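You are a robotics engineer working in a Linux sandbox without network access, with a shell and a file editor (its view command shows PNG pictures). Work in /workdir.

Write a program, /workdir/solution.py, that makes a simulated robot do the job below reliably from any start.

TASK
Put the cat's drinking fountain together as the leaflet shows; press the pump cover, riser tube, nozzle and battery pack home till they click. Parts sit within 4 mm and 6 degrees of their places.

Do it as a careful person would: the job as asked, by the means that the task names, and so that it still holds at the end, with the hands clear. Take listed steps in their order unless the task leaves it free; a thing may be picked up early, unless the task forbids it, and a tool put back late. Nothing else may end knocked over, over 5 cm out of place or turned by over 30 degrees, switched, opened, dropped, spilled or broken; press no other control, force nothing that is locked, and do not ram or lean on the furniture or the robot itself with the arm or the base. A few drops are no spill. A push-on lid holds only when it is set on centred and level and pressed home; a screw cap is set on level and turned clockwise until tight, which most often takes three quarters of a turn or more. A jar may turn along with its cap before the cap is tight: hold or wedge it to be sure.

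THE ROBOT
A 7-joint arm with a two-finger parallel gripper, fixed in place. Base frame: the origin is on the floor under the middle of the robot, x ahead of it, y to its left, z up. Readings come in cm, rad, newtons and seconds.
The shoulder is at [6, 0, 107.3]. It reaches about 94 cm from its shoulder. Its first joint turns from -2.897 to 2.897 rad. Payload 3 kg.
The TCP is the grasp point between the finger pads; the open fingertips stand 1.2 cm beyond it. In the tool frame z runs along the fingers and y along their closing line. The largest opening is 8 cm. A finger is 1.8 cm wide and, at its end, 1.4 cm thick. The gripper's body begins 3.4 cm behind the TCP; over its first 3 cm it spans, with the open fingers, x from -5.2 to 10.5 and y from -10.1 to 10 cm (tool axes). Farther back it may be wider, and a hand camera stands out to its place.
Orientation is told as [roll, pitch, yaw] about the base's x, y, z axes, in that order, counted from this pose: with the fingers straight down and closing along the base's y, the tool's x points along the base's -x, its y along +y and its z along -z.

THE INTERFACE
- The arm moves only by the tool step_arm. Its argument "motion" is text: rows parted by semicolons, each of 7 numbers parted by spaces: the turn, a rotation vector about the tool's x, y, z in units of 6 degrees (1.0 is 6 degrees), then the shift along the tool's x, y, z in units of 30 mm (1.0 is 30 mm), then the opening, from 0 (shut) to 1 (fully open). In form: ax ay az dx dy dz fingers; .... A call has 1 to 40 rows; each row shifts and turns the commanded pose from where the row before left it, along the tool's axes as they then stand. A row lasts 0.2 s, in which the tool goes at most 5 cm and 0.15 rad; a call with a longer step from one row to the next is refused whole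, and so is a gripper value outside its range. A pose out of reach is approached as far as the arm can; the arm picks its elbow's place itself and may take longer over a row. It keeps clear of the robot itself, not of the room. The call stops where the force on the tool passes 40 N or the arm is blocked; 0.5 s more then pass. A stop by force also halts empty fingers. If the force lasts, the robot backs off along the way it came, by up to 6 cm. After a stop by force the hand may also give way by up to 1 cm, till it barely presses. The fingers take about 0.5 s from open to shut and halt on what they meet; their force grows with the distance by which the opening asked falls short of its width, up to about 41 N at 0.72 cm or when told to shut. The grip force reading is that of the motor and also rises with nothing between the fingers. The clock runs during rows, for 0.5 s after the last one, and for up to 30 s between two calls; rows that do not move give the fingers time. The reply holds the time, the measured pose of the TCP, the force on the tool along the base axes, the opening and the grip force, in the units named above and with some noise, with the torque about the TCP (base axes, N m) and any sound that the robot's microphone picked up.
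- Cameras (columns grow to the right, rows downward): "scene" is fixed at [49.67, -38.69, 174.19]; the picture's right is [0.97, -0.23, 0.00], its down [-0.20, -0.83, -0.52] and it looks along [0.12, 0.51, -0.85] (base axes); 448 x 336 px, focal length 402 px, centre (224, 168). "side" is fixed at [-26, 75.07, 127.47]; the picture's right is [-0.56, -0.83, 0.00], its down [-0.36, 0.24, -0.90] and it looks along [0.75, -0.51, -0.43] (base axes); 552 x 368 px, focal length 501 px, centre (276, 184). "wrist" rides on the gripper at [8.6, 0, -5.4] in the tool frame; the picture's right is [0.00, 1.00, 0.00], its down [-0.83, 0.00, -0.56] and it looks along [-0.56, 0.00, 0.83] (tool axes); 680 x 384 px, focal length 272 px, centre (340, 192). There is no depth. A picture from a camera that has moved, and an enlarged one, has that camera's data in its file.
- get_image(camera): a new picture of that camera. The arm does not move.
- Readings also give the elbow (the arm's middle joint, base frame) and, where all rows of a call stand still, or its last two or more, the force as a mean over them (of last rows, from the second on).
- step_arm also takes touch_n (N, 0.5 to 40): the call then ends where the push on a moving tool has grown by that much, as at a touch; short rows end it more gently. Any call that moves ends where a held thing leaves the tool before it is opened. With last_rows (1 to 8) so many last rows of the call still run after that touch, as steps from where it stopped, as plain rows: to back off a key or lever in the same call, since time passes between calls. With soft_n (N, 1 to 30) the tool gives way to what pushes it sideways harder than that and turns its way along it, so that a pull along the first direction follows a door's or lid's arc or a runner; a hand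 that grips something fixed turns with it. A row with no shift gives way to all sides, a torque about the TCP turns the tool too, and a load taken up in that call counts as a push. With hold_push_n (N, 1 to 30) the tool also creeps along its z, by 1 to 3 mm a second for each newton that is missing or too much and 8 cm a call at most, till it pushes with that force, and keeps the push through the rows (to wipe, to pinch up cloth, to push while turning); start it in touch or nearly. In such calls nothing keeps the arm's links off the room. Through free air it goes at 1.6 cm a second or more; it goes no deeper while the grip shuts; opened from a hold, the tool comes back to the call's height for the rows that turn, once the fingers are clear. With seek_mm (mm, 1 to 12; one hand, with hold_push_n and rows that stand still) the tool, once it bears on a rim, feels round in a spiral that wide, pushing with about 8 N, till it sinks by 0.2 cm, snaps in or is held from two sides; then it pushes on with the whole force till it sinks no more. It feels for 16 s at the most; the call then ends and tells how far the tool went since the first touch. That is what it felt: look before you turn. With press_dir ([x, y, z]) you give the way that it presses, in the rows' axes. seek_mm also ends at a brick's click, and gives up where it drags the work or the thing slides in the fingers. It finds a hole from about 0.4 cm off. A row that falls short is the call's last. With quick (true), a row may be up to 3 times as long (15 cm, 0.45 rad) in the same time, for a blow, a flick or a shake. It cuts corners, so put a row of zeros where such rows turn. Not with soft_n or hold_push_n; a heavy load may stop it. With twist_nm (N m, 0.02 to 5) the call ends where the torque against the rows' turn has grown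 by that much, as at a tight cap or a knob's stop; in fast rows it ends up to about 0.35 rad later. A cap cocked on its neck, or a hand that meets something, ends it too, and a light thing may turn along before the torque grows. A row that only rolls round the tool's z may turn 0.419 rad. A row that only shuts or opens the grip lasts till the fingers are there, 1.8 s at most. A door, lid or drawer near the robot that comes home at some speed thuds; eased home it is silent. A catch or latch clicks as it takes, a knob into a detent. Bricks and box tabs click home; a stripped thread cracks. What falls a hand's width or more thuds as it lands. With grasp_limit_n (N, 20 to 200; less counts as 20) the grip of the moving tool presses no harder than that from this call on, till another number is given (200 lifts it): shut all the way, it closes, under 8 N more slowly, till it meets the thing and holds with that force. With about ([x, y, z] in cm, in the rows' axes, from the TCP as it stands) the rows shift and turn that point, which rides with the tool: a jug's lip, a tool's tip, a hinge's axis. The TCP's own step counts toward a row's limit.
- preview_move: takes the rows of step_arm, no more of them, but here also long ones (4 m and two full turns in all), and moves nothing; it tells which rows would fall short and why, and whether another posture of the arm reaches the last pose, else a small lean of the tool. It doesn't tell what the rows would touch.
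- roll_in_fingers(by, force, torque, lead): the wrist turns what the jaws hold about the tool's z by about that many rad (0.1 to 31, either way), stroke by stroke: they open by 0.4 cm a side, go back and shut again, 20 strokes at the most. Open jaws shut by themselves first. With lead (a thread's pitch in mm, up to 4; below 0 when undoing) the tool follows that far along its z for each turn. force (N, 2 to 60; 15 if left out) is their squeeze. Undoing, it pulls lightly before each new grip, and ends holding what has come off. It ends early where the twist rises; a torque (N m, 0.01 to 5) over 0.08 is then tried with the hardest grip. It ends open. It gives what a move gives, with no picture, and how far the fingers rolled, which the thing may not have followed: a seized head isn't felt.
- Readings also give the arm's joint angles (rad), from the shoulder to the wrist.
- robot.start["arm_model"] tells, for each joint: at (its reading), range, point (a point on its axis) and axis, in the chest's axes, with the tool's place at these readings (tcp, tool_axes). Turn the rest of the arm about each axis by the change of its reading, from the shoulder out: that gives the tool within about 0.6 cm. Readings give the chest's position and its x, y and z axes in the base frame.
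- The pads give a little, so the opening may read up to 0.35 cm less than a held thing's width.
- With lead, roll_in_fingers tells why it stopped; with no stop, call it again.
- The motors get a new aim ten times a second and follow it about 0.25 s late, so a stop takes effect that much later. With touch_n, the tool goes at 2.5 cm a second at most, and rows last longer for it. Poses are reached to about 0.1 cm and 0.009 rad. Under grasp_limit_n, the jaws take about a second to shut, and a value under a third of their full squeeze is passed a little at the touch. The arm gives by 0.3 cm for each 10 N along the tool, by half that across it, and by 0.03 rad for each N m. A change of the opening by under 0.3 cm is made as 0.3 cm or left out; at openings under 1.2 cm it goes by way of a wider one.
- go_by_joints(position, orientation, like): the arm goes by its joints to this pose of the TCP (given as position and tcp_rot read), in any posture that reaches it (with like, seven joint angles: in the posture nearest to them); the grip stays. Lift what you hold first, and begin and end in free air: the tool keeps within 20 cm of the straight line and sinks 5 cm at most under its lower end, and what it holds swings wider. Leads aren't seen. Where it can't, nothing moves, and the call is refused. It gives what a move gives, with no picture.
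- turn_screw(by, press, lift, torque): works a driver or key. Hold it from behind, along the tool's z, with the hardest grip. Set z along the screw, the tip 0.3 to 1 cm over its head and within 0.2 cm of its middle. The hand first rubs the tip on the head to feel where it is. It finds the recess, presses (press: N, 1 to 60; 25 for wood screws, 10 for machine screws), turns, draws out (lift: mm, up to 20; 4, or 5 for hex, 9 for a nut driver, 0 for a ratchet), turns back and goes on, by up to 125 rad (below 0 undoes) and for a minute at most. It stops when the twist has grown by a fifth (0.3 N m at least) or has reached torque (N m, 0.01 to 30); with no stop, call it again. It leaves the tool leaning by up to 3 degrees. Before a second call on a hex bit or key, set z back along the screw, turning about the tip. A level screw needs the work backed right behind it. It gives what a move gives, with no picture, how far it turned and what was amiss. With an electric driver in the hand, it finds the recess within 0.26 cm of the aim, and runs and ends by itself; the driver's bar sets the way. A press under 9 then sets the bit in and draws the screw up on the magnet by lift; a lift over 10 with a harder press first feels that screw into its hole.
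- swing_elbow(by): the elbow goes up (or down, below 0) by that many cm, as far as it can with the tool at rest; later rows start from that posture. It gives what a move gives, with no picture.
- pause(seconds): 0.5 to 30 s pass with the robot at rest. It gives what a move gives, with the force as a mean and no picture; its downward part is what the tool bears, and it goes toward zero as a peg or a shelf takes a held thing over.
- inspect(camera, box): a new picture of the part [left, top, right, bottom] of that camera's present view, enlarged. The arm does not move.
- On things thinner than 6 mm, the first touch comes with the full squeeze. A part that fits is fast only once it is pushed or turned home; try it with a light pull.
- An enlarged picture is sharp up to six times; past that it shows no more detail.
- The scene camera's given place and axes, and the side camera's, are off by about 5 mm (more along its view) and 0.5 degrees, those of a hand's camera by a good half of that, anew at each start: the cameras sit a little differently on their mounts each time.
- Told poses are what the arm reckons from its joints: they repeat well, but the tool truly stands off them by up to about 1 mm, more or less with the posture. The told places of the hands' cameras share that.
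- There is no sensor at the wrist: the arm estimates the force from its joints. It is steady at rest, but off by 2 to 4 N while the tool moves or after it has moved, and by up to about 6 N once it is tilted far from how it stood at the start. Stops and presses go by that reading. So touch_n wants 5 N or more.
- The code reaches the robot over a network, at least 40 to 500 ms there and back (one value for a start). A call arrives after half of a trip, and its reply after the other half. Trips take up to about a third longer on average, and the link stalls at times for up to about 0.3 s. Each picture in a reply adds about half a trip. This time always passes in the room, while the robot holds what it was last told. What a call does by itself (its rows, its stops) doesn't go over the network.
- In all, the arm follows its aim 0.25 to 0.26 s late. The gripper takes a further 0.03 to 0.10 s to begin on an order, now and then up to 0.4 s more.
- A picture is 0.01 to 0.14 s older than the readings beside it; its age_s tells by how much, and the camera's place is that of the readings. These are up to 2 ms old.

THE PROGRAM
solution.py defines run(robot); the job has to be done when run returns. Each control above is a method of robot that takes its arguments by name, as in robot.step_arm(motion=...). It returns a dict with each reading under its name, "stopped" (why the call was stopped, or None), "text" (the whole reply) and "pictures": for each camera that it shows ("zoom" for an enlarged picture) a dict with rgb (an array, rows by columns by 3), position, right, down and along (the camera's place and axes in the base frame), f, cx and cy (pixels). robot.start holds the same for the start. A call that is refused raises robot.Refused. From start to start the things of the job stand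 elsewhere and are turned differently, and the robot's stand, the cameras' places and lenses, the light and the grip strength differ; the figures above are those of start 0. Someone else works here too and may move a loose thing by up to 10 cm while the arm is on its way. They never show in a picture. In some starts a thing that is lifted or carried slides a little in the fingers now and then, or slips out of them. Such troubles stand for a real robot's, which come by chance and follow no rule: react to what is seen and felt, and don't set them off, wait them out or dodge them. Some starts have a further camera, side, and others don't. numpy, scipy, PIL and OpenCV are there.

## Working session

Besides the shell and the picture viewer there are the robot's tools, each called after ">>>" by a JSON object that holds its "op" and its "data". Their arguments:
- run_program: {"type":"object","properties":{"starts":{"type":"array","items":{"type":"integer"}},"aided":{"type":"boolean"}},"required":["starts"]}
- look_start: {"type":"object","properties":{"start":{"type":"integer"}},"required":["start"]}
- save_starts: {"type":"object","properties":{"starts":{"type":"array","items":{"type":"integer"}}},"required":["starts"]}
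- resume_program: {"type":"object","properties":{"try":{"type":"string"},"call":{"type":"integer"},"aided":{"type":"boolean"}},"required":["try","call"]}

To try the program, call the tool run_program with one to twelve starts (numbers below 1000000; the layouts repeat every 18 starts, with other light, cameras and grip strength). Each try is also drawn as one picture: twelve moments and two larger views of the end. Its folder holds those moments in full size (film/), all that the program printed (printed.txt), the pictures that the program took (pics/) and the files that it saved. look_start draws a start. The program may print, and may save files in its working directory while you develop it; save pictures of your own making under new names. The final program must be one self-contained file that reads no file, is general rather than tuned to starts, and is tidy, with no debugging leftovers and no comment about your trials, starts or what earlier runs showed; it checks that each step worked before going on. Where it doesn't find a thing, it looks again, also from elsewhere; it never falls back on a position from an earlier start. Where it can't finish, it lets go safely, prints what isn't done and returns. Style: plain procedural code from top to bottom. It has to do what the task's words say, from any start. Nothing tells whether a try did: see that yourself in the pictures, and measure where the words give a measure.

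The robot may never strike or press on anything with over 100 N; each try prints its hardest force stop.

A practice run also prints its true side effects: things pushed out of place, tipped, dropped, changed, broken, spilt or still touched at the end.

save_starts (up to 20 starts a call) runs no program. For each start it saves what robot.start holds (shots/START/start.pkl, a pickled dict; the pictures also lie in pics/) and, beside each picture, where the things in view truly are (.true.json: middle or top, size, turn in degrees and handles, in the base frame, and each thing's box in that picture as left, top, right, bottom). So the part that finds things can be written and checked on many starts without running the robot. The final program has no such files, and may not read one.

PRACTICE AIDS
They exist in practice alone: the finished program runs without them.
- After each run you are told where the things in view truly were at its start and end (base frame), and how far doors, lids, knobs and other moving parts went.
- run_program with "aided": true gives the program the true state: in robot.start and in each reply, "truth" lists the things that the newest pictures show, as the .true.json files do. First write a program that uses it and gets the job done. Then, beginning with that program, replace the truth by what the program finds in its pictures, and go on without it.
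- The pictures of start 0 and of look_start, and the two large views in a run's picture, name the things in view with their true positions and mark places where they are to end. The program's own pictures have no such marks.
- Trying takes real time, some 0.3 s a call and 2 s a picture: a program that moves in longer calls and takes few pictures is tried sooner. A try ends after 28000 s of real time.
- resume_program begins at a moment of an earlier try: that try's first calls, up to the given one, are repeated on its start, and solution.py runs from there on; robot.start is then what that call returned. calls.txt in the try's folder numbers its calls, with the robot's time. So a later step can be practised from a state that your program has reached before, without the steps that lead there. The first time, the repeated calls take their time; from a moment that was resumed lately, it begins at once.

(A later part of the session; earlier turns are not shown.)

>>> {"op": "run_program", "data": {"starts": [6,7,8,9,10,11,12,13,14,15,16,17], "aided": true}}

```text
start 6: the program ran to its end; ended at 849 s after 517 calls; force stops 0; side effects: none; picture: runs/019_start6/film.png
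truly, at the start (base frame, cm): cat fountain bowl middle [26.0, 50.1, 78.2], turned -175.0 degrees; fountain pump middle [30.6, 33.8, 75.3], turned 39.0 degrees; impeller middle [-1.2, 55.0, 75.3], turned -53.0 degrees; foam sleeve middle [-0.6, 45.6, 75.7], turned 16.0 degrees; filter basket middle [-6.9, 73.5, 75.7], turned -168.0 degrees; carbon filter middle [45.3, 56.3, 74.8], turned -16.0 degrees; carbon filter middle [49.7, 32.2, 74.8], turned 164.0 degrees; carbon filter middle [41.9, 47.6, 74.8], turned -25.0 degrees; steel drinking dish middle [69.9, 51.7, 75.1], turned -103.0 degrees; flower spout middle [60.6, 33.5, 74.8], turned -132.0 degrees; pump cover middle [-15.4, 43.0, 75.6], turned 74.0 degrees; riser tube middle [8.8, 60.6, 74.9], turned -119.0 degrees; nozzle middle [54.2, 61.4, 74.8], turned -123.0 degrees; battery pack middle [39.9, 35.2, 75.0], turned 104.0 degrees; small drying block middle [4.5, 37.8, 74.8], turned 0.0 degrees; fountain leaflet middle [30.1, 80.2, 87.3], turned 3.0 degrees
truly, at the end (base frame, cm): cat fountain bowl middle [26.0, 50.1, 78.2], turned -175.0 degrees; impeller middle [27.7, 50.4, 77.1], turned -75.0 degrees; foam sleeve middle [27.8, 50.3, 76.7], turned -37.0 degrees; filter basket middle [27.7, 50.3, 81.1], turned -175.0 degrees; carbon filter middle [23.5, 52.2, 80.6], turned 109.0 degrees; carbon filter middle [31.4, 53.0, 80.6], turned 25.0 degrees; steel drinking dish middle [27.7, 50.2, 82.8], turned -83.0 degrees; flower spout middle [27.7, 50.4, 84.7], turned -97.0 degrees; pump cover middle [27.7, 50.3, 78.4], turned 11.0 degrees; riser tube middle [27.7, 50.3, 82.7], turned 52.0 degrees; nozzle middle [27.7, 50.3, 86.5], turned -103.0 degrees; battery pack middle [17.3, 49.4, 78.1], turned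 5.0 degrees; small drying block middle [4.5, 37.8, 74.8], turned 0.0 degrees; fountain leaflet middle [30.1, 80.2, 87.3], turned 3.0 degrees
The filter: it does not sit home.
The fountain is put together.
calls 517 pics 117 cpu 181 t 849.2

start 7: the simulator could not run this start; take another

start 8: the program ran to its end; ended at 15 s after 15 calls; force stops 0; side effects: none; picture: runs/019_start8/film.png
truly, at the start (base frame, cm): cat fountain bowl middle [72.6, 22.7, 78.2], turned 179.0 degrees; fountain pump middle [61.7, 39.2, 75.3], turned 68.0 degrees; impeller middle [55.0, 33.9, 75.3], turned -166.0 degrees; foam sleeve middle [44.7, 57.7, 75.7], turned -77.0 degrees; filter basket middle [61.1, 63.9, 75.7], turned -74.0 degrees; carbon filter middle [77.7, 4.3, 74.8], turned -19.0 degrees; carbon filter middle [66.2, 8.5, 74.8], turned 121.0 degrees; carbon filter middle [59.9, -7.2, 74.8], turned 77.0 degrees; steel drinking dish middle [84.2, -12.5, 75.1], turned -97.0 degrees; flower spout middle [53.5, 11.4, 74.8], turned 0.0 degrees; pump cover middle [57.0, 23.2, 75.6], turned 151.0 degrees; riser tube middle [77.8, 36.6, 74.9], turned -175.0 degrees; nozzle middle [61.4, -18.6, 74.8], turned -39.0 degrees; battery pack middle [54.1, 2.3, 75.0], turned -71.0 degrees; small drying block middle [52.8, 50.5, 74.8], turned -90.0 degrees
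truly, at the end (base frame, cm): cat fountain bowl middle [72.6, 22.7, 78.2], turned 179.0 degrees; fountain pump middle [61.7, 39.2, 75.3], turned 68.0 degrees; impeller middle [55.0, 33.9, 75.3], turned -166.0 degrees; foam sleeve middle [44.7, 57.7, 75.7], turned -77.0 degrees; filter basket middle [61.1, 63.9, 75.7], turned -74.0 degrees; carbon filter middle [77.7, 4.3, 74.8], turned -19.0 degrees; carbon filter middle [66.2, 8.5, 74.8], turned 121.0 degrees; carbon filter middle [59.9, -7.2, 74.8], turned 77.0 degrees; steel drinking dish middle [84.2, -12.5, 75.1], turned -97.0 degrees; flower spout middle [53.5, 11.4, 74.8], turned 0.0 degrees; pump cover middle [57.0, 23.2, 75.6], turned 151.0 degrees; riser tube middle [77.8, 36.6, 74.9], turned -175.0 degrees; nozzle middle [61.4, -18.6, 74.8], turned -39.0 degrees; battery pack middle [54.1, 2.3, 75.0], turned -71.0 degrees
Stopped: the bowl is not to be seen.
Not fitted: pump, impeller, cover, sleeve, riser, basket, filter, filter, filter, dish, flower, nozzle, battery.
calls 15 pics 5 cpu 1 t 14.4

start 9: the program ran to its end; ended at 1381 s after 972 calls; force stops 0; side effects: none; picture: runs/019_start9/film.png
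truly, at the start (base frame, cm): cat fountain bowl middle [58.9, -26.9, 78.2], turned -93.0 degrees; fountain pump middle [32.6, -14.1, 75.3], turned 125.0 degrees; impeller middle [29.2, 0.7, 75.3], turned 50.0 degrees; foam sleeve middle [42.1, 10.2, 75.7], turned 150.0 degrees; filter basket middle [60.1, -2.8, 75.7], turned -159.0 degrees; carbon filter middle [33.2, -38.6, 74.8], turned -101.0 degrees; carbon filter middle [32.0, -28.1, 74.8], turned -143.0 degrees; carbon filter middle [36.4, -58.9, 74.8], turned 70.0 degrees; steel drinking dish middle [61.7, -52.0, 75.1], turned -86.0 degrees; flower spout middle [32.0, -48.9, 74.8], turned -166.0 degrees; pump cover middle [43.9, -14.0, 75.6], turned 93.0 degrees; riser tube middle [40.6, 19.9, 74.9], turned 57.0 degrees; nozzle middle [44.7, -34.8, 74.8], turned -144.0 degrees; battery pack middle [41.5, -45.1, 75.0], turned -9.0 degrees; small drying block middle [37.8, 0.5, 74.8], turned -90.0 degrees; fountain leaflet middle [83.0, -29.0, 87.3], turned -89.0 degrees
truly, at the end (base frame, cm): cat fountain bowl middle [59.0, -26.9, 78.2], turned -93.0 degrees; fountain pump middle [55.9, -20.2, 77.0], turned 84.0 degrees; impeller middle [56.7, -20.4, 77.1], turned 24.0 degrees; foam sleeve middle [59.1, -25.2, 76.7], turned 132.0 degrees; filter basket middle [59.0, -25.1, 81.8], turned 147.0 degrees; carbon filter middle [33.2, -38.6, 74.8], turned -101.0 degrees; carbon filter middle [32.0, -28.1, 74.8], turned -143.0 degrees; carbon filter middle [36.4, -58.9, 74.8], turned 70.0 degrees; steel drinking dish middle [61.7, -52.0, 75.1], turned -86.0 degrees; flower spout middle [32.0, -48.9, 74.8], turned -166.0 degrees; pump cover middle [57.9, -20.6, 77.6], turned 81.0 degrees; riser tube middle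 [61.9, -21.2, 78.9], turned -92.0 degrees; nozzle middle [44.7, -34.8, 74.8], turned -144.0 degrees; battery pack middle [41.5, -45.1, 75.0], turned -9.0 degrees; fountain leaflet middle [83.0, -29.0, 87.3], turned -89.0 degrees; small drying block middle [37.8, 0.5, 74.8], turned -90.0 degrees
The impeller: the hand cannot get at it.
The impeller: the hand cannot get at it.
The impeller: the hand did not get there.
The cover: the fingers missed it.
The basket: it would not go in.
The basket: it would not go in.
The basket: it would not go in.
The basket: it would not go in.
The basket: it would not go in.
The basket: it would not go in.
The basket: it does not sit home.
The basket: it does not sit home.
Not fitted: basket, filter, filter, filter, dish, flower, nozzle, battery.
calls 972 pics 213 cpu 213 t 1381.2

start 10: the program ran to its end; ended at 204 s after 148 calls; force stops 0; side effects: none; picture: runs/019_start10/film.png
truly, at the start (base frame, cm): cat fountain bowl middle [48.4, -27.4, 78.2], turned -97.0 degrees; fountain pump middle [63.6, -27.8, 75.3], turned 83.0 degrees; impeller middle [61.7, -7.3, 75.3], turned -50.0 degrees; foam sleeve middle [45.8, 17.3, 75.7], turned 9.0 degrees; filter basket middle [62.1, 10.8, 75.7], turned 38.0 degrees; carbon filter middle [33.8, -35.2, 74.8], turned 19.0 degrees; carbon filter middle [37.3, -44.2, 74.8], turned -56.0 degrees; carbon filter middle [42.5, -52.0, 74.8], turned -86.0 degrees; steel drinking dish middle [57.2, -60.9, 75.1], turned -84.0 degrees; flower spout middle [41.1, -59.8, 74.8], turned -48.0 degrees; pump cover middle [49.4, -4.8, 75.6], turned -49.0 degrees; riser tube middle [35.6, -13.0, 74.9], turned 90.0 degrees; nozzle middle [45.8, -76.5, 74.8], turned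 -106.0 degrees; battery pack middle [53.6, -43.7, 75.0], turned -25.0 degrees; small drying block middle [37.8, -4.5, 74.8], turned -90.0 degrees
truly, at the end (base frame, cm): cat fountain bowl middle [48.4, -27.4, 78.2], turned -97.0 degrees; fountain pump middle [48.6, -25.6, 76.3], turned -88.0 degrees; impeller middle [48.6, -25.6, 77.1], turned -83.0 degrees; foam sleeve middle [48.5, -30.2, 77.8], turned 1.0 degrees; filter basket middle [62.1, 10.8, 75.7], turned 38.0 degrees; carbon filter middle [33.8, -35.2, 74.8], turned 19.0 degrees; carbon filter middle [37.3, -44.2, 74.8], turned -56.0 degrees; carbon filter middle [42.5, -52.0, 74.8], turned -86.0 degrees; steel drinking dish middle [57.2, -60.9, 75.1], turned -84.0 degrees; flower spout middle [41.1, -59.8, 74.8], turned -48.0 degrees; pump cover middle [48.6, -25.6, 78.4], turned -89.0 degrees; riser tube middle [35.6, -13.0, 74.9], turned 90.0 degrees; nozzle middle [45.8, -76.5, 74.8], turned -106.0 degrees; battery pack middle [53.6, -43.7, 75.0], turned -25.0 degrees; small drying block middle [37.8, -4.5, 74.8], turned -90.0 degrees
The sleeve: it is not in the fingers as it should be.
~^^^^^^^
  File "solution.py", line 1246, in fit_part
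    advance(thing)
    ~~~~~~~^^^^^^^
  File "solution.py", line 1314, in f
    try: r=g(*a,**k)
           ~^^^^^^^^
  File "solution.py", line 1209, in advance
    locate(thing)
    ~~~~~~^^^^^^^
  File "solution.py", line 1314, in f
    try: r=g(*a,**k)
           ~^^^^^^^^
  File "solution.py", line 970, in locate
    if measure(thing, 1.2):
       ~~~~~~~^^^^^^^^^^^^
  File "solution.py", line 1314, in f
    try: r=g(*a,**k)
           ~^^^^^^^^
  File "solution.py", line 946, in measure
    T, quality = max((fit(pic, SHAPES[kind], T, (reach, reach, 0, 0, 0, turning), others, pivot) for T in guesses),
                 ~~~^^^^^^^^^^^^^^^^^^^^^^^^^^^^^^^^^^^^^^^^^^^^^^^^^^^^^^^^^^^^^^^^^^^^^^^^^^^^^^^^^^^^^^^^^^^^^^^
                     key=lambda result: result[1])
                     ^^^^^^^^^^^^^^^^^^^^^^^^^^^^^
  File "solution.py", line 946, in <genexpr>
    T, quality = max((fit(pic, SHAPES[kind], T, (reach, reach, 0, 0, 0, turning), others, pivot) for T in guesses),
                      ~~~^^^^^^^^^^^^^^^^^^^^^^^^^^^^^^^^^^^^^^^^^^^^^^^^^^^^^^^^^^^^^^^^^^^^^^^
  File "solution.py", line 1331, in fit
    R,q=_fit(pic,shape,T,reach,others,frame,spread)
        ~~~~^^^^^^^^^^^^^^^^^^^^^^^^^^^^^^^^^^^^^^^
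  File "solution.py", line 488, in fit
    errors = ((pic.edges.data[index, :2] - pixels[0]) * normals).sum(1)
               ~~~~~~~~~~~~~~^^^^^^^^^^^
IndexError: index 0 is out of bounds for axis 0 with size 0

calls 148 pics 39 cpu 22 t 202.5

start 11: the program ran to its end; ended at 759 s after 583 calls; force stops 0; side effects: none; picture: runs/019_start11/film.png
truly, at the start (base frame, cm): cat fountain bowl middle [18.8, 56.8, 78.2], turned -93.0 degrees; fountain pump middle [-19.0, 42.5, 75.3], turned -164.0 degrees; impeller middle [-22.0, 48.6, 75.3], turned -129.0 degrees; foam sleeve middle [3.1, 59.9, 75.7], turned -168.0 degrees; filter basket middle [-16.6, 63.9, 75.7], turned 43.0 degrees; carbon filter middle [27.9, 77.0, 74.8], turned -112.0 degrees; carbon filter middle [58.1, 48.8, 74.8], turned 13.0 degrees; carbon filter middle [52.8, 38.8, 74.8], turned -157.0 degrees; steel drinking dish middle [45.6, 67.8, 75.1], turned 60.0 degrees; flower spout middle [68.8, 52.7, 74.8], turned -105.0 degrees; pump cover middle [0.8, 40.1, 75.6], turned -127.0 degrees; riser tube middle [-7.3, 42.5, 74.9], turned -152.0 degrees; nozzle middle [45.8, 48.6, 74.8], turned -90.0 degrees; battery pack middle [43.5, 42.1, 75.0], turned 75.0 degrees; small drying block middle [-5.5, 47.8, 74.8], turned 0.0 degrees
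truly, at the end (base frame, cm): cat fountain bowl middle [18.8, 56.9, 78.2], turned -93.0 degrees; fountain pump middle [18.8, 58.7, 76.3], turned 163.0 degrees; impeller middle [18.7, 58.7, 77.1], turned 164.0 degrees; foam sleeve middle [18.8, 58.7, 76.7], turned -123.0 degrees; filter basket middle [18.7, 58.7, 81.1], turned 29.0 degrees; carbon filter middle [16.3, 54.9, 80.5], turned -160.0 degrees; carbon filter middle [16.6, 62.7, 80.5], turned 83.0 degrees; carbon filter middle [23.3, 58.6, 80.6], turned 162.0 degrees; steel drinking dish middle [18.7, 58.7, 82.8], turned 72.0 degrees; flower spout middle [18.7, 58.7, 84.7], turned -77.0 degrees; pump cover middle [18.8, 58.7, 78.5], turned -158.0 degrees; riser tube middle [18.8, 58.7, 82.7], turned -2.0 degrees; nozzle middle [18.8, 58.7, 86.5], turned -63.0 degrees; battery pack middle [18.4, 48.3, 78.1], turned 87.0 degrees; small drying block middle [-5.5, 47.8, 74.8], turned 0.0 degrees; fountain leaflet middle [17.6, 92.1, 87.3], turned 2.0 degrees
The dish: it slipped out of the fingers.
The battery: it slipped out of the fingers.
The fountain is put together.
calls 583 pics 134 cpu 184 t 758.5

start 12: the program ran to its end; ended at 903 s after 706 calls; force stops 0; side effects: wj basket is still touched; picture: runs/019_start12/film.png
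truly, at the start (base frame, cm): cat fountain bowl middle [19.1, 66.3, 78.2], turned 106.0 degrees; fountain pump middle [29.7, 46.2, 75.3], turned 36.0 degrees; impeller middle [-21.9, 62.2, 75.3], turned -161.0 degrees; foam sleeve middle [15.8, 43.3, 75.7], turned 81.0 degrees; filter basket middle [-3.4, 70.8, 75.7], turned -5.0 degrees; carbon filter middle [47.1, 50.4, 74.8], turned 61.0 degrees; carbon filter middle [35.1, 57.1, 74.8], turned -126.0 degrees; carbon filter middle [73.1, 47.5, 74.8], turned -140.0 degrees; steel drinking dish middle [62.2, 65.0, 75.1], turned 85.0 degrees; flower spout middle [61.1, 46.7, 74.8], turned -117.0 degrees; pump cover middle [-18.7, 52.6, 75.6], turned 17.0 degrees; riser tube middle [0.9, 53.5, 74.9], turned -118.0 degrees; nozzle middle [13.0, 49.8, 74.8], turned -55.0 degrees; battery pack middle [37.8, 66.3, 75.0], turned 102.0 degrees; small drying block middle [-0.5, 47.8, 74.8], turned 0.0 degrees
truly, at the end (base frame, cm): cat fountain bowl middle [19.1, 66.3, 78.2], turned 105.0 degrees; fountain pump middle [19.6, 64.4, 77.0], turned 88.0 degrees; impeller middle [18.9, 64.2, 77.5], turned 153.0 degrees; foam sleeve middle [18.4, 64.0, 78.0], turned 100.0 degrees; filter basket middle [-1.9, 66.4, 86.8], turned 57.0 degrees; carbon filter middle [47.1, 50.4, 74.8], turned 61.0 degrees; carbon filter middle [35.1, 57.1, 74.8], turned -126.0 degrees; carbon filter middle [73.1, 47.5, 74.8], turned -140.0 degrees; steel drinking dish middle [62.2, 65.0, 75.1], turned 85.0 degrees; flower spout middle [61.1, 46.7, 74.8], turned -117.0 degrees; pump cover middle [18.0, 63.8, 78.4], turned -34.0 degrees; riser tube middle [14.8, 62.7, 80.9], turned 46.0 degrees; nozzle middle [13.0, 49.8, 74.8], turned -55.0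 degrees; battery pack middle [37.8, 66.3, 75.0], turned 102.0 degrees; small drying block middle [-0.5, 47.8, 74.8], turned 0.0 degrees; fountain leaflet middle [17.4, 91.7, 87.3], turned 3.0 degrees
The basket: it would not go in.
The basket: it is not in the fingers as it should be.
While getting clear: it is not in the fingers as it should be.
The basket: it is not to be found.
While getting clear: it is not in the fingers as it should be.
The basket: it is not to be found.
While getting clear: it is not in the fingers as it should be.
The basket: it is not to be found.
While getting clear: it is not in the fingers as it should be.
The basket: it is not to be found.
While getting clear: it is not in the fingers as it should be.
The basket: it is not to be found.
While getting clear: it is not in the fingers as it should be.
The basket: it is not to be found.
While getting clear: it is not in the fingers as it should be.
The basket: it is not to be found.
While getting clear: it is not in the fingers as it should be.
Not fitted: basket, filter, filter, filter, dish, flower, nozzle, battery.
calls 706 pics 194 cpu 240 t 902.9

start 13: the program did not end by itself; ended at 259 s after 213 calls; force stops 0; side effects: none; picture: runs/019_start13/film.png
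truly, at the start (base frame, cm): cat fountain bowl middle [43.4, 17.7, 78.2], turned 41.0 degrees; fountain pump middle [54.0, 29.9, 75.3], turned 109.0 degrees; impeller middle [36.9, 33.8, 75.3], turned 157.0 degrees; foam sleeve middle [22.9, 39.6, 75.7], turned 170.0 degrees; filter basket middle [34.1, 51.7, 75.7], turned 14.0 degrees; carbon filter middle [78.5, -10.8, 74.8], turned -19.0 degrees; carbon filter middle [60.5, -7.2, 74.8], turned -117.0 degrees; carbon filter middle [69.1, -9.5, 74.8], turned 27.0 degrees; steel drinking dish middle [88.7, 5.0, 75.1], turned -77.0 degrees; flower spout middle [65.4, 27.5, 74.8], turned 5.0 degrees; pump cover middle [62.3, 39.5, 75.6], turned 130.0 degrees; riser tube middle [51.4, 43.4, 74.9], turned -86.0 degrees; nozzle middle [74.2, 14.1, 74.8], turned 135.0 degrees; battery pack middle [52.6, 5.0, 75.0], turned 33.0 degrees; small drying block middle [29.9, 30.6, 74.8], turned -45.0 degrees
truly, at the end (base frame, cm): cat fountain bowl middle [43.4, 17.7, 78.2], turned 41.0 degrees; fountain pump middle [42.0, 16.4, 76.3], turned 137.0 degrees; impeller middle [42.1, 16.4, 77.1], turned 116.0 degrees; foam sleeve middle [22.9, 39.6, 75.7], turned 170.0 degrees; filter basket middle [34.1, 51.7, 75.7], turned 14.0 degrees; carbon filter middle [78.5, -10.8, 74.8], turned -19.0 degrees; carbon filter middle [60.5, -7.2, 74.8], turned -117.0 degrees; carbon filter middle [69.1, -9.5, 74.8], turned 27.0 degrees; steel drinking dish middle [88.7, 5.0, 75.1], turned -77.0 degrees; flower spout middle [65.4, 27.5, 74.8], turned 5.0 degrees; pump cover middle [62.3, 39.5, 75.6], turned 130.0 degrees; riser tube middle [51.4, 43.4, 74.9], turned -86.0 degrees; nozzle middle [74.2, 14.1, 74.8], turned 135.0 degrees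; battery pack middle [52.6, 5.0, 75.0], turned 33.0 degrees; small drying block middle [29.9, 30.6, 74.8], turned -45.0 degrees
The cover: it is not to be found.
The cover: it is not to be found.

start 14: the program ran to its end; ended at 462 s after 347 calls; force stops 0; side effects: none; picture: runs/019_start14/film.png
truly, at the start (base frame, cm): cat fountain bowl middle [17.7, 59.9, 78.2], turned 86.0 degrees; fountain pump middle [7.1, 45.4, 75.3], turned 179.0 degrees; impeller middle [17.5, 42.5, 75.3], turned -91.0 degrees; foam sleeve middle [0.4, 57.9, 75.7], turned -119.0 degrees; filter basket middle [-18.3, 76.0, 75.7], turned 27.0 degrees; carbon filter middle [40.4, 47.3, 74.8], turned 76.0 degrees; carbon filter middle [31.3, 39.6, 74.8], turned -160.0 degrees; carbon filter middle [66.4, 61.2, 74.8], turned -70.0 degrees; steel drinking dish middle [46.7, 64.1, 75.1], turned 85.0 degrees; flower spout middle [63.8, 41.3, 74.8], turned 33.0 degrees; pump cover middle [0.3, 67.1, 75.6], turned 102.0 degrees; riser tube middle [10.3, 36.6, 74.9], turned 169.0 degrees; nozzle middle [25.1, 43.1, 74.8], turned 5.0 degrees; battery pack middle [50.6, 48.4, 75.0], turned 5.0 degrees; small drying block middle [-5.5, 42.8, 74.8], turned 0.0 degrees; fountain leaflet middle [21.9, 86.4, 87.3], turned -3.0 degrees
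truly, at the end (base frame, cm): cat fountain bowl middle [17.7, 59.9, 78.2], turned 86.0 degrees; fountain pump middle [17.6, 58.1, 76.3], turned 171.0 degrees; impeller middle [10.4, 47.5, 74.8], turned -114.0 degrees; foam sleeve middle [0.4, 57.9, 75.7], turned -119.0 degrees; filter basket middle [-18.3, 76.0, 75.7], turned 27.0 degrees; carbon filter middle [40.4, 47.3, 74.8], turned 76.0 degrees; carbon filter middle [31.3, 39.6, 74.8], turned -160.0 degrees; carbon filter middle [66.4, 61.2, 74.8], turned -70.0 degrees; steel drinking dish middle [46.7, 64.1, 75.1], turned 85.0 degrees; flower spout middle [63.8, 41.3, 74.8], turned 33.0 degrees; pump cover middle [0.3, 67.1, 75.6], turned 102.0 degrees; riser tube middle [10.3, 36.6, 74.9], turned 169.0 degrees; nozzle middle [25.1, 43.1, 74.8], turned 5.0 degrees; battery pack middle [50.6, 48.4, 75.0], turned 5.0 degrees; small drying block middle [-5.5, 42.8, 74.8], turned 0.0 degrees
The impeller: it is no longer where it was.
The impeller: it is not to be found.
The impeller: it is not to be found.
The impeller: it is not to be found.
The impeller: it is not to be found.
The impeller: it is not to be found.
The impeller: it is not to be found.
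The impeller: it is not to be found.
The impeller: it is not to be found.
Not fitted: impeller, cover, sleeve, riser, basket, filter, filter, filter, dish, flower, nozzle, battery.
calls 347 pics 114 cpu 227 t 461.7

start 15: the program ran to its end; ended at 972 s after 780 calls; force stops 0; side effects: wj basket is still touched; picture: runs/019_start15/film.png
truly, at the start (base frame, cm): cat fountain bowl middle [42.2, 51.1, 78.2], turned -38.0 degrees; fountain pump middle [13.5, 47.5, 75.3], turned 5.0 degrees; impeller middle [46.9, 68.7, 75.3], turned -152.0 degrees; foam sleeve middle [7.9, 62.2, 75.7], turned -19.0 degrees; filter basket middle [25.5, 81.0, 75.7], turned -24.0 degrees; carbon filter middle [55.0, 22.1, 74.8], turned -50.0 degrees; carbon filter middle [42.6, 27.6, 74.8], turned -164.0 degrees; carbon filter middle [72.8, 17.2, 74.8], turned -75.0 degrees; steel drinking dish middle [81.5, 32.2, 75.1], turned 12.0 degrees; flower spout middle [53.5, 62.7, 74.8], turned -33.0 degrees; pump cover middle [31.2, 62.7, 75.6], turned 72.0 degrees; riser tube middle [26.0, 48.9, 74.9], turned -54.0 degrees; nozzle middle [30.4, 36.2, 74.8], turned 86.0 degrees; battery pack middle [59.2, 37.5, 75.0], turned -132.0 degrees; small drying block middle [15.8, 58.9, 74.8], turned -45.0 degrees
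truly, at the end (base frame, cm): cat fountain bowl middle [42.2, 51.1, 78.2], turned -38.0 degrees; fountain pump middle [43.7, 48.0, 76.3], turned -1.0 degrees; impeller middle [43.8, 48.0, 77.1], turned -88.0 degrees; foam sleeve middle [40.9, 52.0, 76.7], turned -68.0 degrees; filter basket middle [69.2, 1.7, 86.8], turned -102.0 degrees; carbon filter middle [55.0, 22.1, 74.8], turned -50.0 degrees; carbon filter middle [42.6, 27.6, 74.8], turned -164.0 degrees; carbon filter middle [72.8, 17.2, 74.8], turned -75.0 degrees; steel drinking dish middle [81.5, 32.2, 75.1], turned 12.0 degrees; flower spout middle [53.5, 62.7, 74.8], turned -33.0 degrees; pump cover middle [43.7, 48.0, 78.4], turned 10.0 degrees; riser tube middle [43.7, 48.0, 82.7], turned 46.0 degrees; nozzle middle [30.4, 36.2, 74.8], turned 86.0 degrees; battery pack middle [59.2, 37.5, 75.0], turned -132.0 degrees
The basket: it slipped out of the fingers.
The basket: it would not go in.
The basket: it would not go in.
The basket: it would not go in.
The basket: it is not in the fingers as it should be.
While getting clear: it is not in the fingers as it should be.
The basket: it is not to be found.
While getting clear: it is not in the fingers as it should be.
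The basket: it is not to be found.
While getting clear: it is not in the fingers as it should be.
The basket: it is not to be found.
While getting clear: it is not in the fingers as it should be.
The basket: it is not to be found.
While getting clear: it is not in the fingers as it should be.
Not fitted: basket, filter, filter, filter, dish, flower, nozzle, battery.
calls 780 pics 199 cpu 228 t 972.4

start 16: the program ran to its end; ended at 673 s after 545 calls; force stops 0; side effects: none; picture: runs/019_start16/film.png
truly, at the start (base frame, cm): cat fountain bowl middle [20.5, 48.2, 78.2], turned 2.0 degrees; fountain pump middle [1.7, 40.3, 75.3], turned 88.0 degrees; impeller middle [2.3, 50.2, 75.3], turned -93.0 degrees; foam sleeve middle [2.3, 57.6, 75.7], turned 85.0 degrees; filter basket middle [-14.5, 53.0, 75.7], turned -35.0 degrees; carbon filter middle [13.2, 64.3, 74.8], turned -50.0 degrees; carbon filter middle [54.2, 39.3, 74.8], turned 121.0 degrees; carbon filter middle [20.5, 34.0, 74.8], turned -72.0 degrees; steel drinking dish middle [55.5, 63.5, 75.1], turned 56.0 degrees; flower spout middle [45.2, 45.8, 74.8], turned 113.0 degrees; pump cover middle [-17.6, 32.8, 75.6], turned 157.0 degrees; riser tube middle [10.0, 32.5, 74.9], turned 92.0 degrees; nozzle middle [28.4, 65.9, 74.8], turned -154.0 degrees; battery pack middle [36.7, 32.9, 75.0], turned 172.0 degrees; small drying block middle [-5.5, 37.8, 74.8], turned 0.0 degrees; fountain leaflet middle [16.3, 80.1, 87.3], turned -3.0 degrees
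truly, at the end (base frame, cm): cat fountain bowl middle [20.5, 48.2, 78.2], turned 2.0 degrees; fountain pump middle [18.7, 48.2, 76.3], turned 92.0 degrees; impeller middle [18.8, 48.2, 77.1], turned -149.0 degrees; foam sleeve middle [18.7, 48.0, 76.7], turned 58.0 degrees; filter basket middle [18.8, 48.2, 81.1], turned -118.0 degrees; carbon filter middle [15.0, 45.9, 80.5], turned 102.0 degrees; carbon filter middle [18.7, 52.7, 80.6], turned 167.0 degrees; carbon filter middle [22.8, 46.1, 80.5], turned -56.0 degrees; steel drinking dish middle [18.7, 48.2, 82.8], turned 88.0 degrees; flower spout middle [18.8, 48.1, 84.7], turned 131.0 degrees; pump cover middle [18.7, 48.2, 78.4], turned 117.0 degrees; riser tube middle [18.7, 48.2, 82.7], turned 63.0 degrees; nozzle middle [18.7, 48.2, 86.5], turned -167.0 degrees; battery pack middle [29.1, 48.5, 78.1], turned -178.0 degrees; fountain leaflet middle [16.3, 80.1, 87.3], turned -3.0 degrees; small drying block middle [-5.5, 37.8, 74.8], turned 0.0 degrees
The flower: the fingers missed it.
The fountain is put together.
calls 545 pics 125 cpu 189 t 672.7

start 17: the program did not end by itself; ended at 137 s after 121 calls; force stops 0; side effects: none; picture: runs/019_start17/film.png
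truly, at the start (base frame, cm): cat fountain bowl middle [23.1, 46.6, 78.2], turned 65.0 degrees; fountain pump middle [33.1, 64.2, 75.3], turned -9.0 degrees; impeller middle [-0.6, 77.6, 75.3], turned 65.0 degrees; foam sleeve middle [12.8, 75.6, 75.7], turned -39.0 degrees; filter basket middle [-16.2, 68.3, 75.7], turned -130.0 degrees; carbon filter middle [36.8, 72.4, 74.8], turned -41.0 degrees; carbon filter middle [66.2, 43.6, 74.8], turned 154.0 degrees; carbon filter middle [41.1, 43.4, 74.8], turned -103.0 degrees; steel drinking dish middle [51.0, 69.5, 75.1], turned -3.0 degrees; flower spout middle [65.8, 56.7, 74.8], turned -57.0 degrees; pump cover middle [1.7, 65.5, 75.6], turned -117.0 degrees; riser tube middle [-9.6, 52.7, 74.9], turned 45.0 degrees; nozzle middle [56.9, 57.1, 74.8], turned -28.0 degrees; battery pack middle [28.1, 71.4, 75.0], turned -148.0 degrees; small drying block middle [-0.5, 47.8, 74.8], turned 0.0 degrees
truly, at the end (base frame, cm): cat fountain bowl middle [23.1, 46.6, 78.2], turned 65.0 degrees; fountain pump middle [33.1, 64.2, 75.3], turned -9.0 degrees; impeller middle [-0.6, 77.6, 75.3], turned 65.0 degrees; foam sleeve middle [12.8, 75.6, 75.7], turned -39.0 degrees; filter basket middle [-16.2, 68.3, 75.7], turned -130.0 degrees; carbon filter middle [36.8, 72.4, 74.8], turned -41.0 degrees; carbon filter middle [66.2, 43.6, 74.8], turned 154.0 degrees; carbon filter middle [41.1, 43.4, 74.8], turned -103.0 degrees; steel drinking dish middle [51.0, 69.5, 75.1], turned -3.0 degrees; flower spout middle [65.8, 56.7, 74.8], turned -57.0 degrees; pump cover middle [1.7, 65.5, 75.6], turned -117.0 degrees; riser tube middle [-9.6, 52.7, 74.9], turned 45.0 degrees; nozzle middle [56.9, 57.1, 74.8], turned -28.0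 degrees; battery pack middle [28.1, 71.4, 75.0], turned -148.0 degrees
The pump: it is not to be found.
```

```bash
cd /workdir && ls && wc -l src/*.py && cat src/a_head.py src/b_parts.py
```

```text
build.py
cal1.py
dbg.py
dev.py
ed.py
exp1.py
exp2.py
exp3.py
exp4.py
exp5.py
hand.py
heat.py
heat2.py
hough.py
lg.py
lib0.py
lib1.py
meas.py
mont.py
pics
pk.py
pv.py
rep.py
runs
shapeopt.py
shots
solution.py
src
start0
t1.py
t2.py
t3.py
t4.py
t5.py
t6.py
t7.py
tmp
truth.py
v.png
x_bat.py
x_holder.py
  102 src/a_head.py
  104 src/b_parts.py
  119 src/c_arm.py
  169 src/d_vision.py
  105 src/e_find.py
  115 src/f_plan.py
  259 src/g_look.py
  312 src/h_job.py
 1285 total
"""Put the cat's drinking fountain together.

Lengths are in cm, angles in rad, and a pose is a 4x4 matrix in the base frame. Each part is found
with the wrist camera, picked up, measured in the fingers, set over its measured seat, lowered or
pressed home, and looked at again before the next one is fetched.
"""
from types import SimpleNamespace

import cv2
import numpy as np
from numpy.linalg import inv, norm
from scipy.ndimage import map_coordinates
from scipy.spatial import cKDTree
from scipy.spatial.transform import Rotation

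job = SimpleNamespace()     # what is known about the robot and the table in this run
UP = np.array([0.0, 0.0, 1.0])


# ---------------------------------------------------------------- geometry

def pose(at=(0, 0, 0), turn=(0, 0, 0)):
    """The pose (or stack of poses) with this place and rotation vector."""
    at = np.asarray(at, float)
    T = np.tile(np.eye(4), at.shape[:-1] + (1, 1))
    T[..., :3, :3] = Rotation.from_rotvec(np.array(turn, float)).as_matrix()
    T[..., :3, 3] = at
    return T


def apply(T, points):
    return points @ np.swapaxes(T[..., :3, :3], -1, -2) + T[..., None, :3, 3]


def shifted(T, by):
    return pose(by, 0 * np.asarray(by)) @ T


def turn_of(T):
    return Rotation.from_matrix(T[:3, :3]).as_rotvec()


def heading(v):
    return np.arctan2(v[1], v[0])


def level(angle):
    return np.stack([np.cos(angle), np.sin(angle), 0 * np.asarray(angle)], -1)


def tilt_of(T):
    return np.arccos(np.clip(T[2, 2], -1, 1))


def lathe(*outline, at=(0, 0, 0)):
    """A round solid from its (radius, height) outline, which runs outward, up and back in."""
    outline = np.array(outline, float)
    sides = np.roll(outline, -1, 0) - outline
    lengths = norm(sides, axis=1)
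    sides /= lengths[:, None]
    gap = 0.06 + 0.03 * outline[:, 0].max()
    points, tangents, walls = [], [], []
    for corner, before, side, length in zip(outline, np.roll(sides, 1, 0), sides, lengths):
        if corner[0] > 0 and before[0] * side[1] - before[1] * side[0] > 0.6:
            angles = np.linspace(0, 2 * np.pi, int(2 * np.pi * corner[0] / gap), endpoint=False)
            points.append(corner[0] * level(angles) + corner[1] * UP + at)
            tangents.append(level(angles + np.pi / 2))
        if side[1] > 0.3:
            walls += [[*(corner + s * side), *side] for s in np.arange(gap / 2, length, gap)]
    section = np.zeros(np.int32(outline.max(0)[::-1] * 50) + 6, np.uint8)
    cv2.fillPoly(section, [np.int32(np.round(outline * 50)) + [0, 2]], 1)
    radius = outline[:, 0].max()
    return SimpleNamespace(points=np.vstack(points), tangents=np.vstack(tangents), at=np.array(at), outline=outline,
                           walls=np.array(walls), rounding=0, section=cv2.erode(section, np.ones((5, 5))),
                           low=np.add(at, [-radius, -radius, outline[:, 1].min()]),
                           high=np.add(at, [radius, radius, outline[:, 1].max()]))


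def wires(*ends):
    """Straight edges, each given by its two ends."""
    points, tangents = [], []
    for a, b in np.array(ends, float):
        count = int(np.clip(norm(b - a) / 0.15, 6, 40))
        points.append(np.linspace(a, b, count + 2)[1:-1])
        tangents.append(np.tile((b - a) / norm(b - a), (count, 1)))
    return SimpleNamespace(points=np.vstack(points), tangents=np.vstack(tangents), walls=(), rounding=0, low=None, outline=None)


def rectangle(x, y, z, gap=0.0):
    """The ends of a level rectangle's sides, drawn back from its corners by gap."""
    return [side for s in (-1, 1) for side in (((s * x, gap - y, z), (s * x, y - gap, z)),
                                               ((gap - x, s * y, z), (x - gap, s * y, z)))]


def block(x, y, z, rounding):
    """A box with rounded edges that stands on its origin, with these half widths and this height."""
    posts = [((i * x, j * y, rounding), (i * x, j * y, z - rounding)) for i in (-1, 1) for j in (-1, 1)]
    piece = wires(*rectangle(x, y, 0, rounding), *rectangle(x, y, z, rounding), *posts)
    piece.outward = np.sign(piece.points - z / 2 * UP) * (abs(piece.tangents) < 0.5)
    piece.low, piece.high = np.array([-x, -y, 0]) + 0.7 * rounding, np.array([x, y, z]) - 0.7 * rounding
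    piece.rounding, piece.section = rounding, None
    return piece


# ---------------------------------------------------------------- the parts, each standing on its origin

POCKETS = 4.5 * level(np.pi / 2 + np.arange(3) * 2 * np.pi / 3)
SHAPES = {
    'bowl': [lathe((0, 0), (8.5, 0), (8.5, 8.4), (8.15, 8.4), (8.0, 8.25), (8.0, 5.4), (7.2, 5.4), (7.2, 1), (0, 1)),
             lathe((1.8, 1), (2.1, 1), (2.1, 1.55), (1.95, 1.55), (1.8, 1.4))],
    'holder': [block(1.7, 2.8, 3.6, 0.4), wires(*rectangle(1.17, 2.17, 3.6), *rectangle(1.05, 2.05, 3.48))],
    'pump': [lathe((0, 0), (1.7, 0), (1.7, 2.6), (0.68, 2.6), (0.56, 2.45), (0.56, 0.8), (0, 0.8))],
    'impeller': [lathe((0, 0), (0.48, 0), (0.48, 1.7), (0.9, 1.7), (0.9, 1.8), (0.22, 1.8), (0.22, 2.6), (0, 2.6)),
                 wires(*[apply(pose(turn=k * np.pi / 3 * UP), np.array([(0.22, y, 2.6), (0.9, y, 2.6)]))
                         for k in range(6) for y in (-0.055, 0.055)])],
    'cover': [lathe((0, 0), (2.0, 0), (2.0, 2.1), (0.48, 2.1), (0.48, 3.0), (0.36, 3.3), (0, 3.3))],
    'sleeve': [lathe((2.13, 0), (2.8, 0), (2.8, 3.4), (2.13, 3.4))],
    'riser': [lathe((0.5, 0), (1.2, 0), (1.2, 0.3), (0.71, 0.3), (0.71, 7.2), (0.62, 7.5), (0.5, 7.5))],
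    'basket': [lathe((0.85, 0), (7.87, 0), (7.87, 1.5), (7.6, 1.5), (7.6, 0.3), (1.12, 0.3), (1.12, 3.4), (0.85, 3.4))]
    + [lathe((2.29, 0.3), (2.58, 0.3), (2.58, 0.9), (2.44, 0.9), (2.29, 0.77), at=pocket) for pocket in POCKETS],
    'filter': [lathe((0, 0), (2.08, 0), (2.2, 0.13), (2.2, 1.45), (2.06, 1.6), (0, 1.6))],
    'dish': [lathe((1.17, 0), (7.8, 0), (7.8, 0.7), (8.7, 0.7), (8.7, 0.9), (7.63, 0.9), (7.45, 0.2), (1.5, 0.2), (1.5, 2.2), (1.17, 2.2))],
    'flower': [lathe((0.76, 0), (1.3, 0), (1.3, 1.0), (2.75, 1.0), (2.75, 1.5), (0.76, 1.5))],
    'nozzle': [lathe((0.18, 0), (1.1, 0), (1.1, 1.2), (0.95, 1.48), (0.6, 1.7), (0.18, 1.72))],
    'battery': [block(1, 2, 6.18, 0.3), wires(*rectangle(0.6, 1.4, 6.2))],
    'block': [block(2.2, 2.2, 1.6, 0.1)],
}
FINGER_EDGES = [wires(*[((x0, side * y0, z0), (x1, side * y1, z1)) for side in (-1, 1) for x0, y0, z0, x1, y1, z1 in (
    (0.88, 4.2, 0.955, 0.88, 4.9, 0.955), (0.88, 4.96, 0.85, 0.88, 4.96, -0.45),
    (0.7, 4.87, -0.55, -0.8, 4.87, -0.55), (-0.895, 4.2, -0.55, -0.895, 4.8, -0.55))])]

# How far a part that is not round may stand turned from how it is thought to.
TURNING = {'impeller': 0.55, 'basket': 0.1, 'battery': 0.15, 'holder': 0.05}

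# How the two long parts lie on the table, with their tops toward +x.
LYING = {'riser': pose((-3.75, 0, 1.2), (0, 1.64, 0)), 'battery': pose((-3.1, 0, 1.0), (0, np.pi / 2, 0))}

# Colours against the table's, as ranges of log red/green, log blue/green, log brightness and contrast.
COLOURS = {
    'grey': ((-0.05, 0.05), (-0.05, 0.05), (-0.7, 0.15), (0, 0.05)),
    'table': ((-0.055, 0.055), (-0.055, 0.055), (-0.5, 0.3), (0, 0.035)),
    'steel': ((-0.07, 0.09), (-0.08, 0.07), (-0.35, 0.13), (0, 9)),
    'pale': ((-0.06, 0.07), (-0.07, 0.06), (-0.12, 2), (0, 9)),
    'white': ((-0.06, 0.07), (-0.07, 0.06), (0.1, 2), (0, 9)),
    'spoked': ((-0.07, 0.08), (-0.08, 0.07), (-0.3, 2), (0.035, 9)),
    'black': ((-0.06, 0.06), (-0.03, 0.1), (-3, -0.3), (0, 9)),
    'speckled': ((0, 0.3), (-0.45, -0.02), (-3, -0.25), (0, 9)),
    'pale blue': ((-0.28, -0.08), (0.03, 0.2), (-0.8, 0.5), (0, 9)),
    'blue': ((-0.6, -0.2), (0.3, 0.8), (-1.5, 0.3), (0, 9)),
    'orange': ((0.38, 0.9), (-1.1, -0.3), (-1, 0.3), (0, 9)),
    'pink': ((0.22, 0.55), (0.03, 0.25), (-0.5, 0.6), (0, 9)),
    'yellow': ((0.06, 0.3), (-1.5, -0.5), (-0.8, 0.4), (0, 9)),
    'green': ((-1, -0.35), (-0.3, 0), (-1.5, 0.2), (0, 9)),
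    'wood': ((0.12, 0.33), (-0.55, -0.2), (-0.5, 0.4), (0, 9)),
}


def ring(radius, z, count=10):
    return radius * level(np.arange(count) * 2 * np.pi / count) + z * UP


def patch(x, y, z):
    return np.array([(i * x, j * y, z) for i in (0, -1, -0.5, 0.5, 1) for j in (-1, 1)])


# Each thing on the table: its colour, points of its top that show it, and the radius that it covers.
LOOKS = {
    'bowl': ('pale blue', ring(8.25, 8.4), 8.5),
    'dish': ('steel', ring(4.5, 0.2), 8.7),
    'basket': ('pale', ring(6.2, 0.4), 7.85),
    'sleeve': ('blue', ring(2.46, 3.4), 2.8),
    'flower': ('pink', ring(1.8, 1.5), 2.75),
    'battery': ('green', patch(2.5, 1.4, 2.0), 3.7),
    'cover': ('orange', ring(1.3, 2.1), 2.0),
    'nozzle': ('yellow', ring(0.6, 1.6), 1.1),
    'filter': ('speckled', ring(1.3, 1.6), 2.2),
    'pump': ('black', ring(1.2, 2.6), 1.7),
    'block': ('wood', ring(1.5, 1.6), 3.1),
    'riser': ('white', patch(3.0, 0.25, 1.2), 3.9),
    'impeller': ('spoked', ring(0.55, 2.3), 0.9),
}

# The leaflet leans back from the middle of its lower edge: half its width, its run, height and depth.
LEAFLET = SimpleNamespace(half=21.0, run=13.5, height=26.5, depth=19.3)

# How a standing part is held: the height of the fingertips above its foot, and its width there.
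# The second grip, lower down, serves to move a part that is hard to get at.
GRIPS = {
    'pump': ((2.12, 3.4), (0.9, 3.4)), 'impeller': ((2.05, 1.8), (1.3, 1.8)), 'cover': ((2.2, 0.96), (0.7, 4.0)),
    'sleeve': ((2.4, 5.6), (1.5, 5.6)), 'riser': ((5.3, 1.4),) * 2, 'basket': ((1.6, 2.2),) * 2,
    'filter': ((0.85, 4.4), (0.5, 4.4)), 'dish': ((0.8, 3.0),) * 2, 'flower': ((0.6, 5.5),) * 2,
    'nozzle': ((0.3, 2.2),) * 2, 'battery': ((4.6, 4.0),) * 2,
}

# The leaflet's steps in their order: what a part goes onto, its seat's height above the table,
# and how far above the seat the two first meet.
STEPS = {
    'pump': ('bowl', 1.0, 0.55), 'impeller': ('pump', 1.8, 1.8), 'cover': ('pump', 2.8, 1.6),
    'sleeve': ('cover', 1.0, 3.9), 'riser': ('cover', 4.93, 1.2), 'basket': ('riser', 5.4, 7.0),
    'filter': ('basket', 5.7, 0.6), 'dish': ('basket', 7.72, 4.7), 'flower': ('riser', 9.93, 2.5),
    'nozzle': ('riser', 11.6, 0.85), 'battery': ('holder', 1.0, 2.6),
}
# The parts that click home, and from how far above their seats they have to be pressed.
CLICKS = {'cover': 0.6, 'riser': 0.6, 'nozzle': 0.9, 'battery': 1.4}
END_FOR_END = pose((0, 0, 6.2), (np.pi, 0, 0))      # the battery the other way round
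HOLDER = pose((10.4, 0, 0))
```

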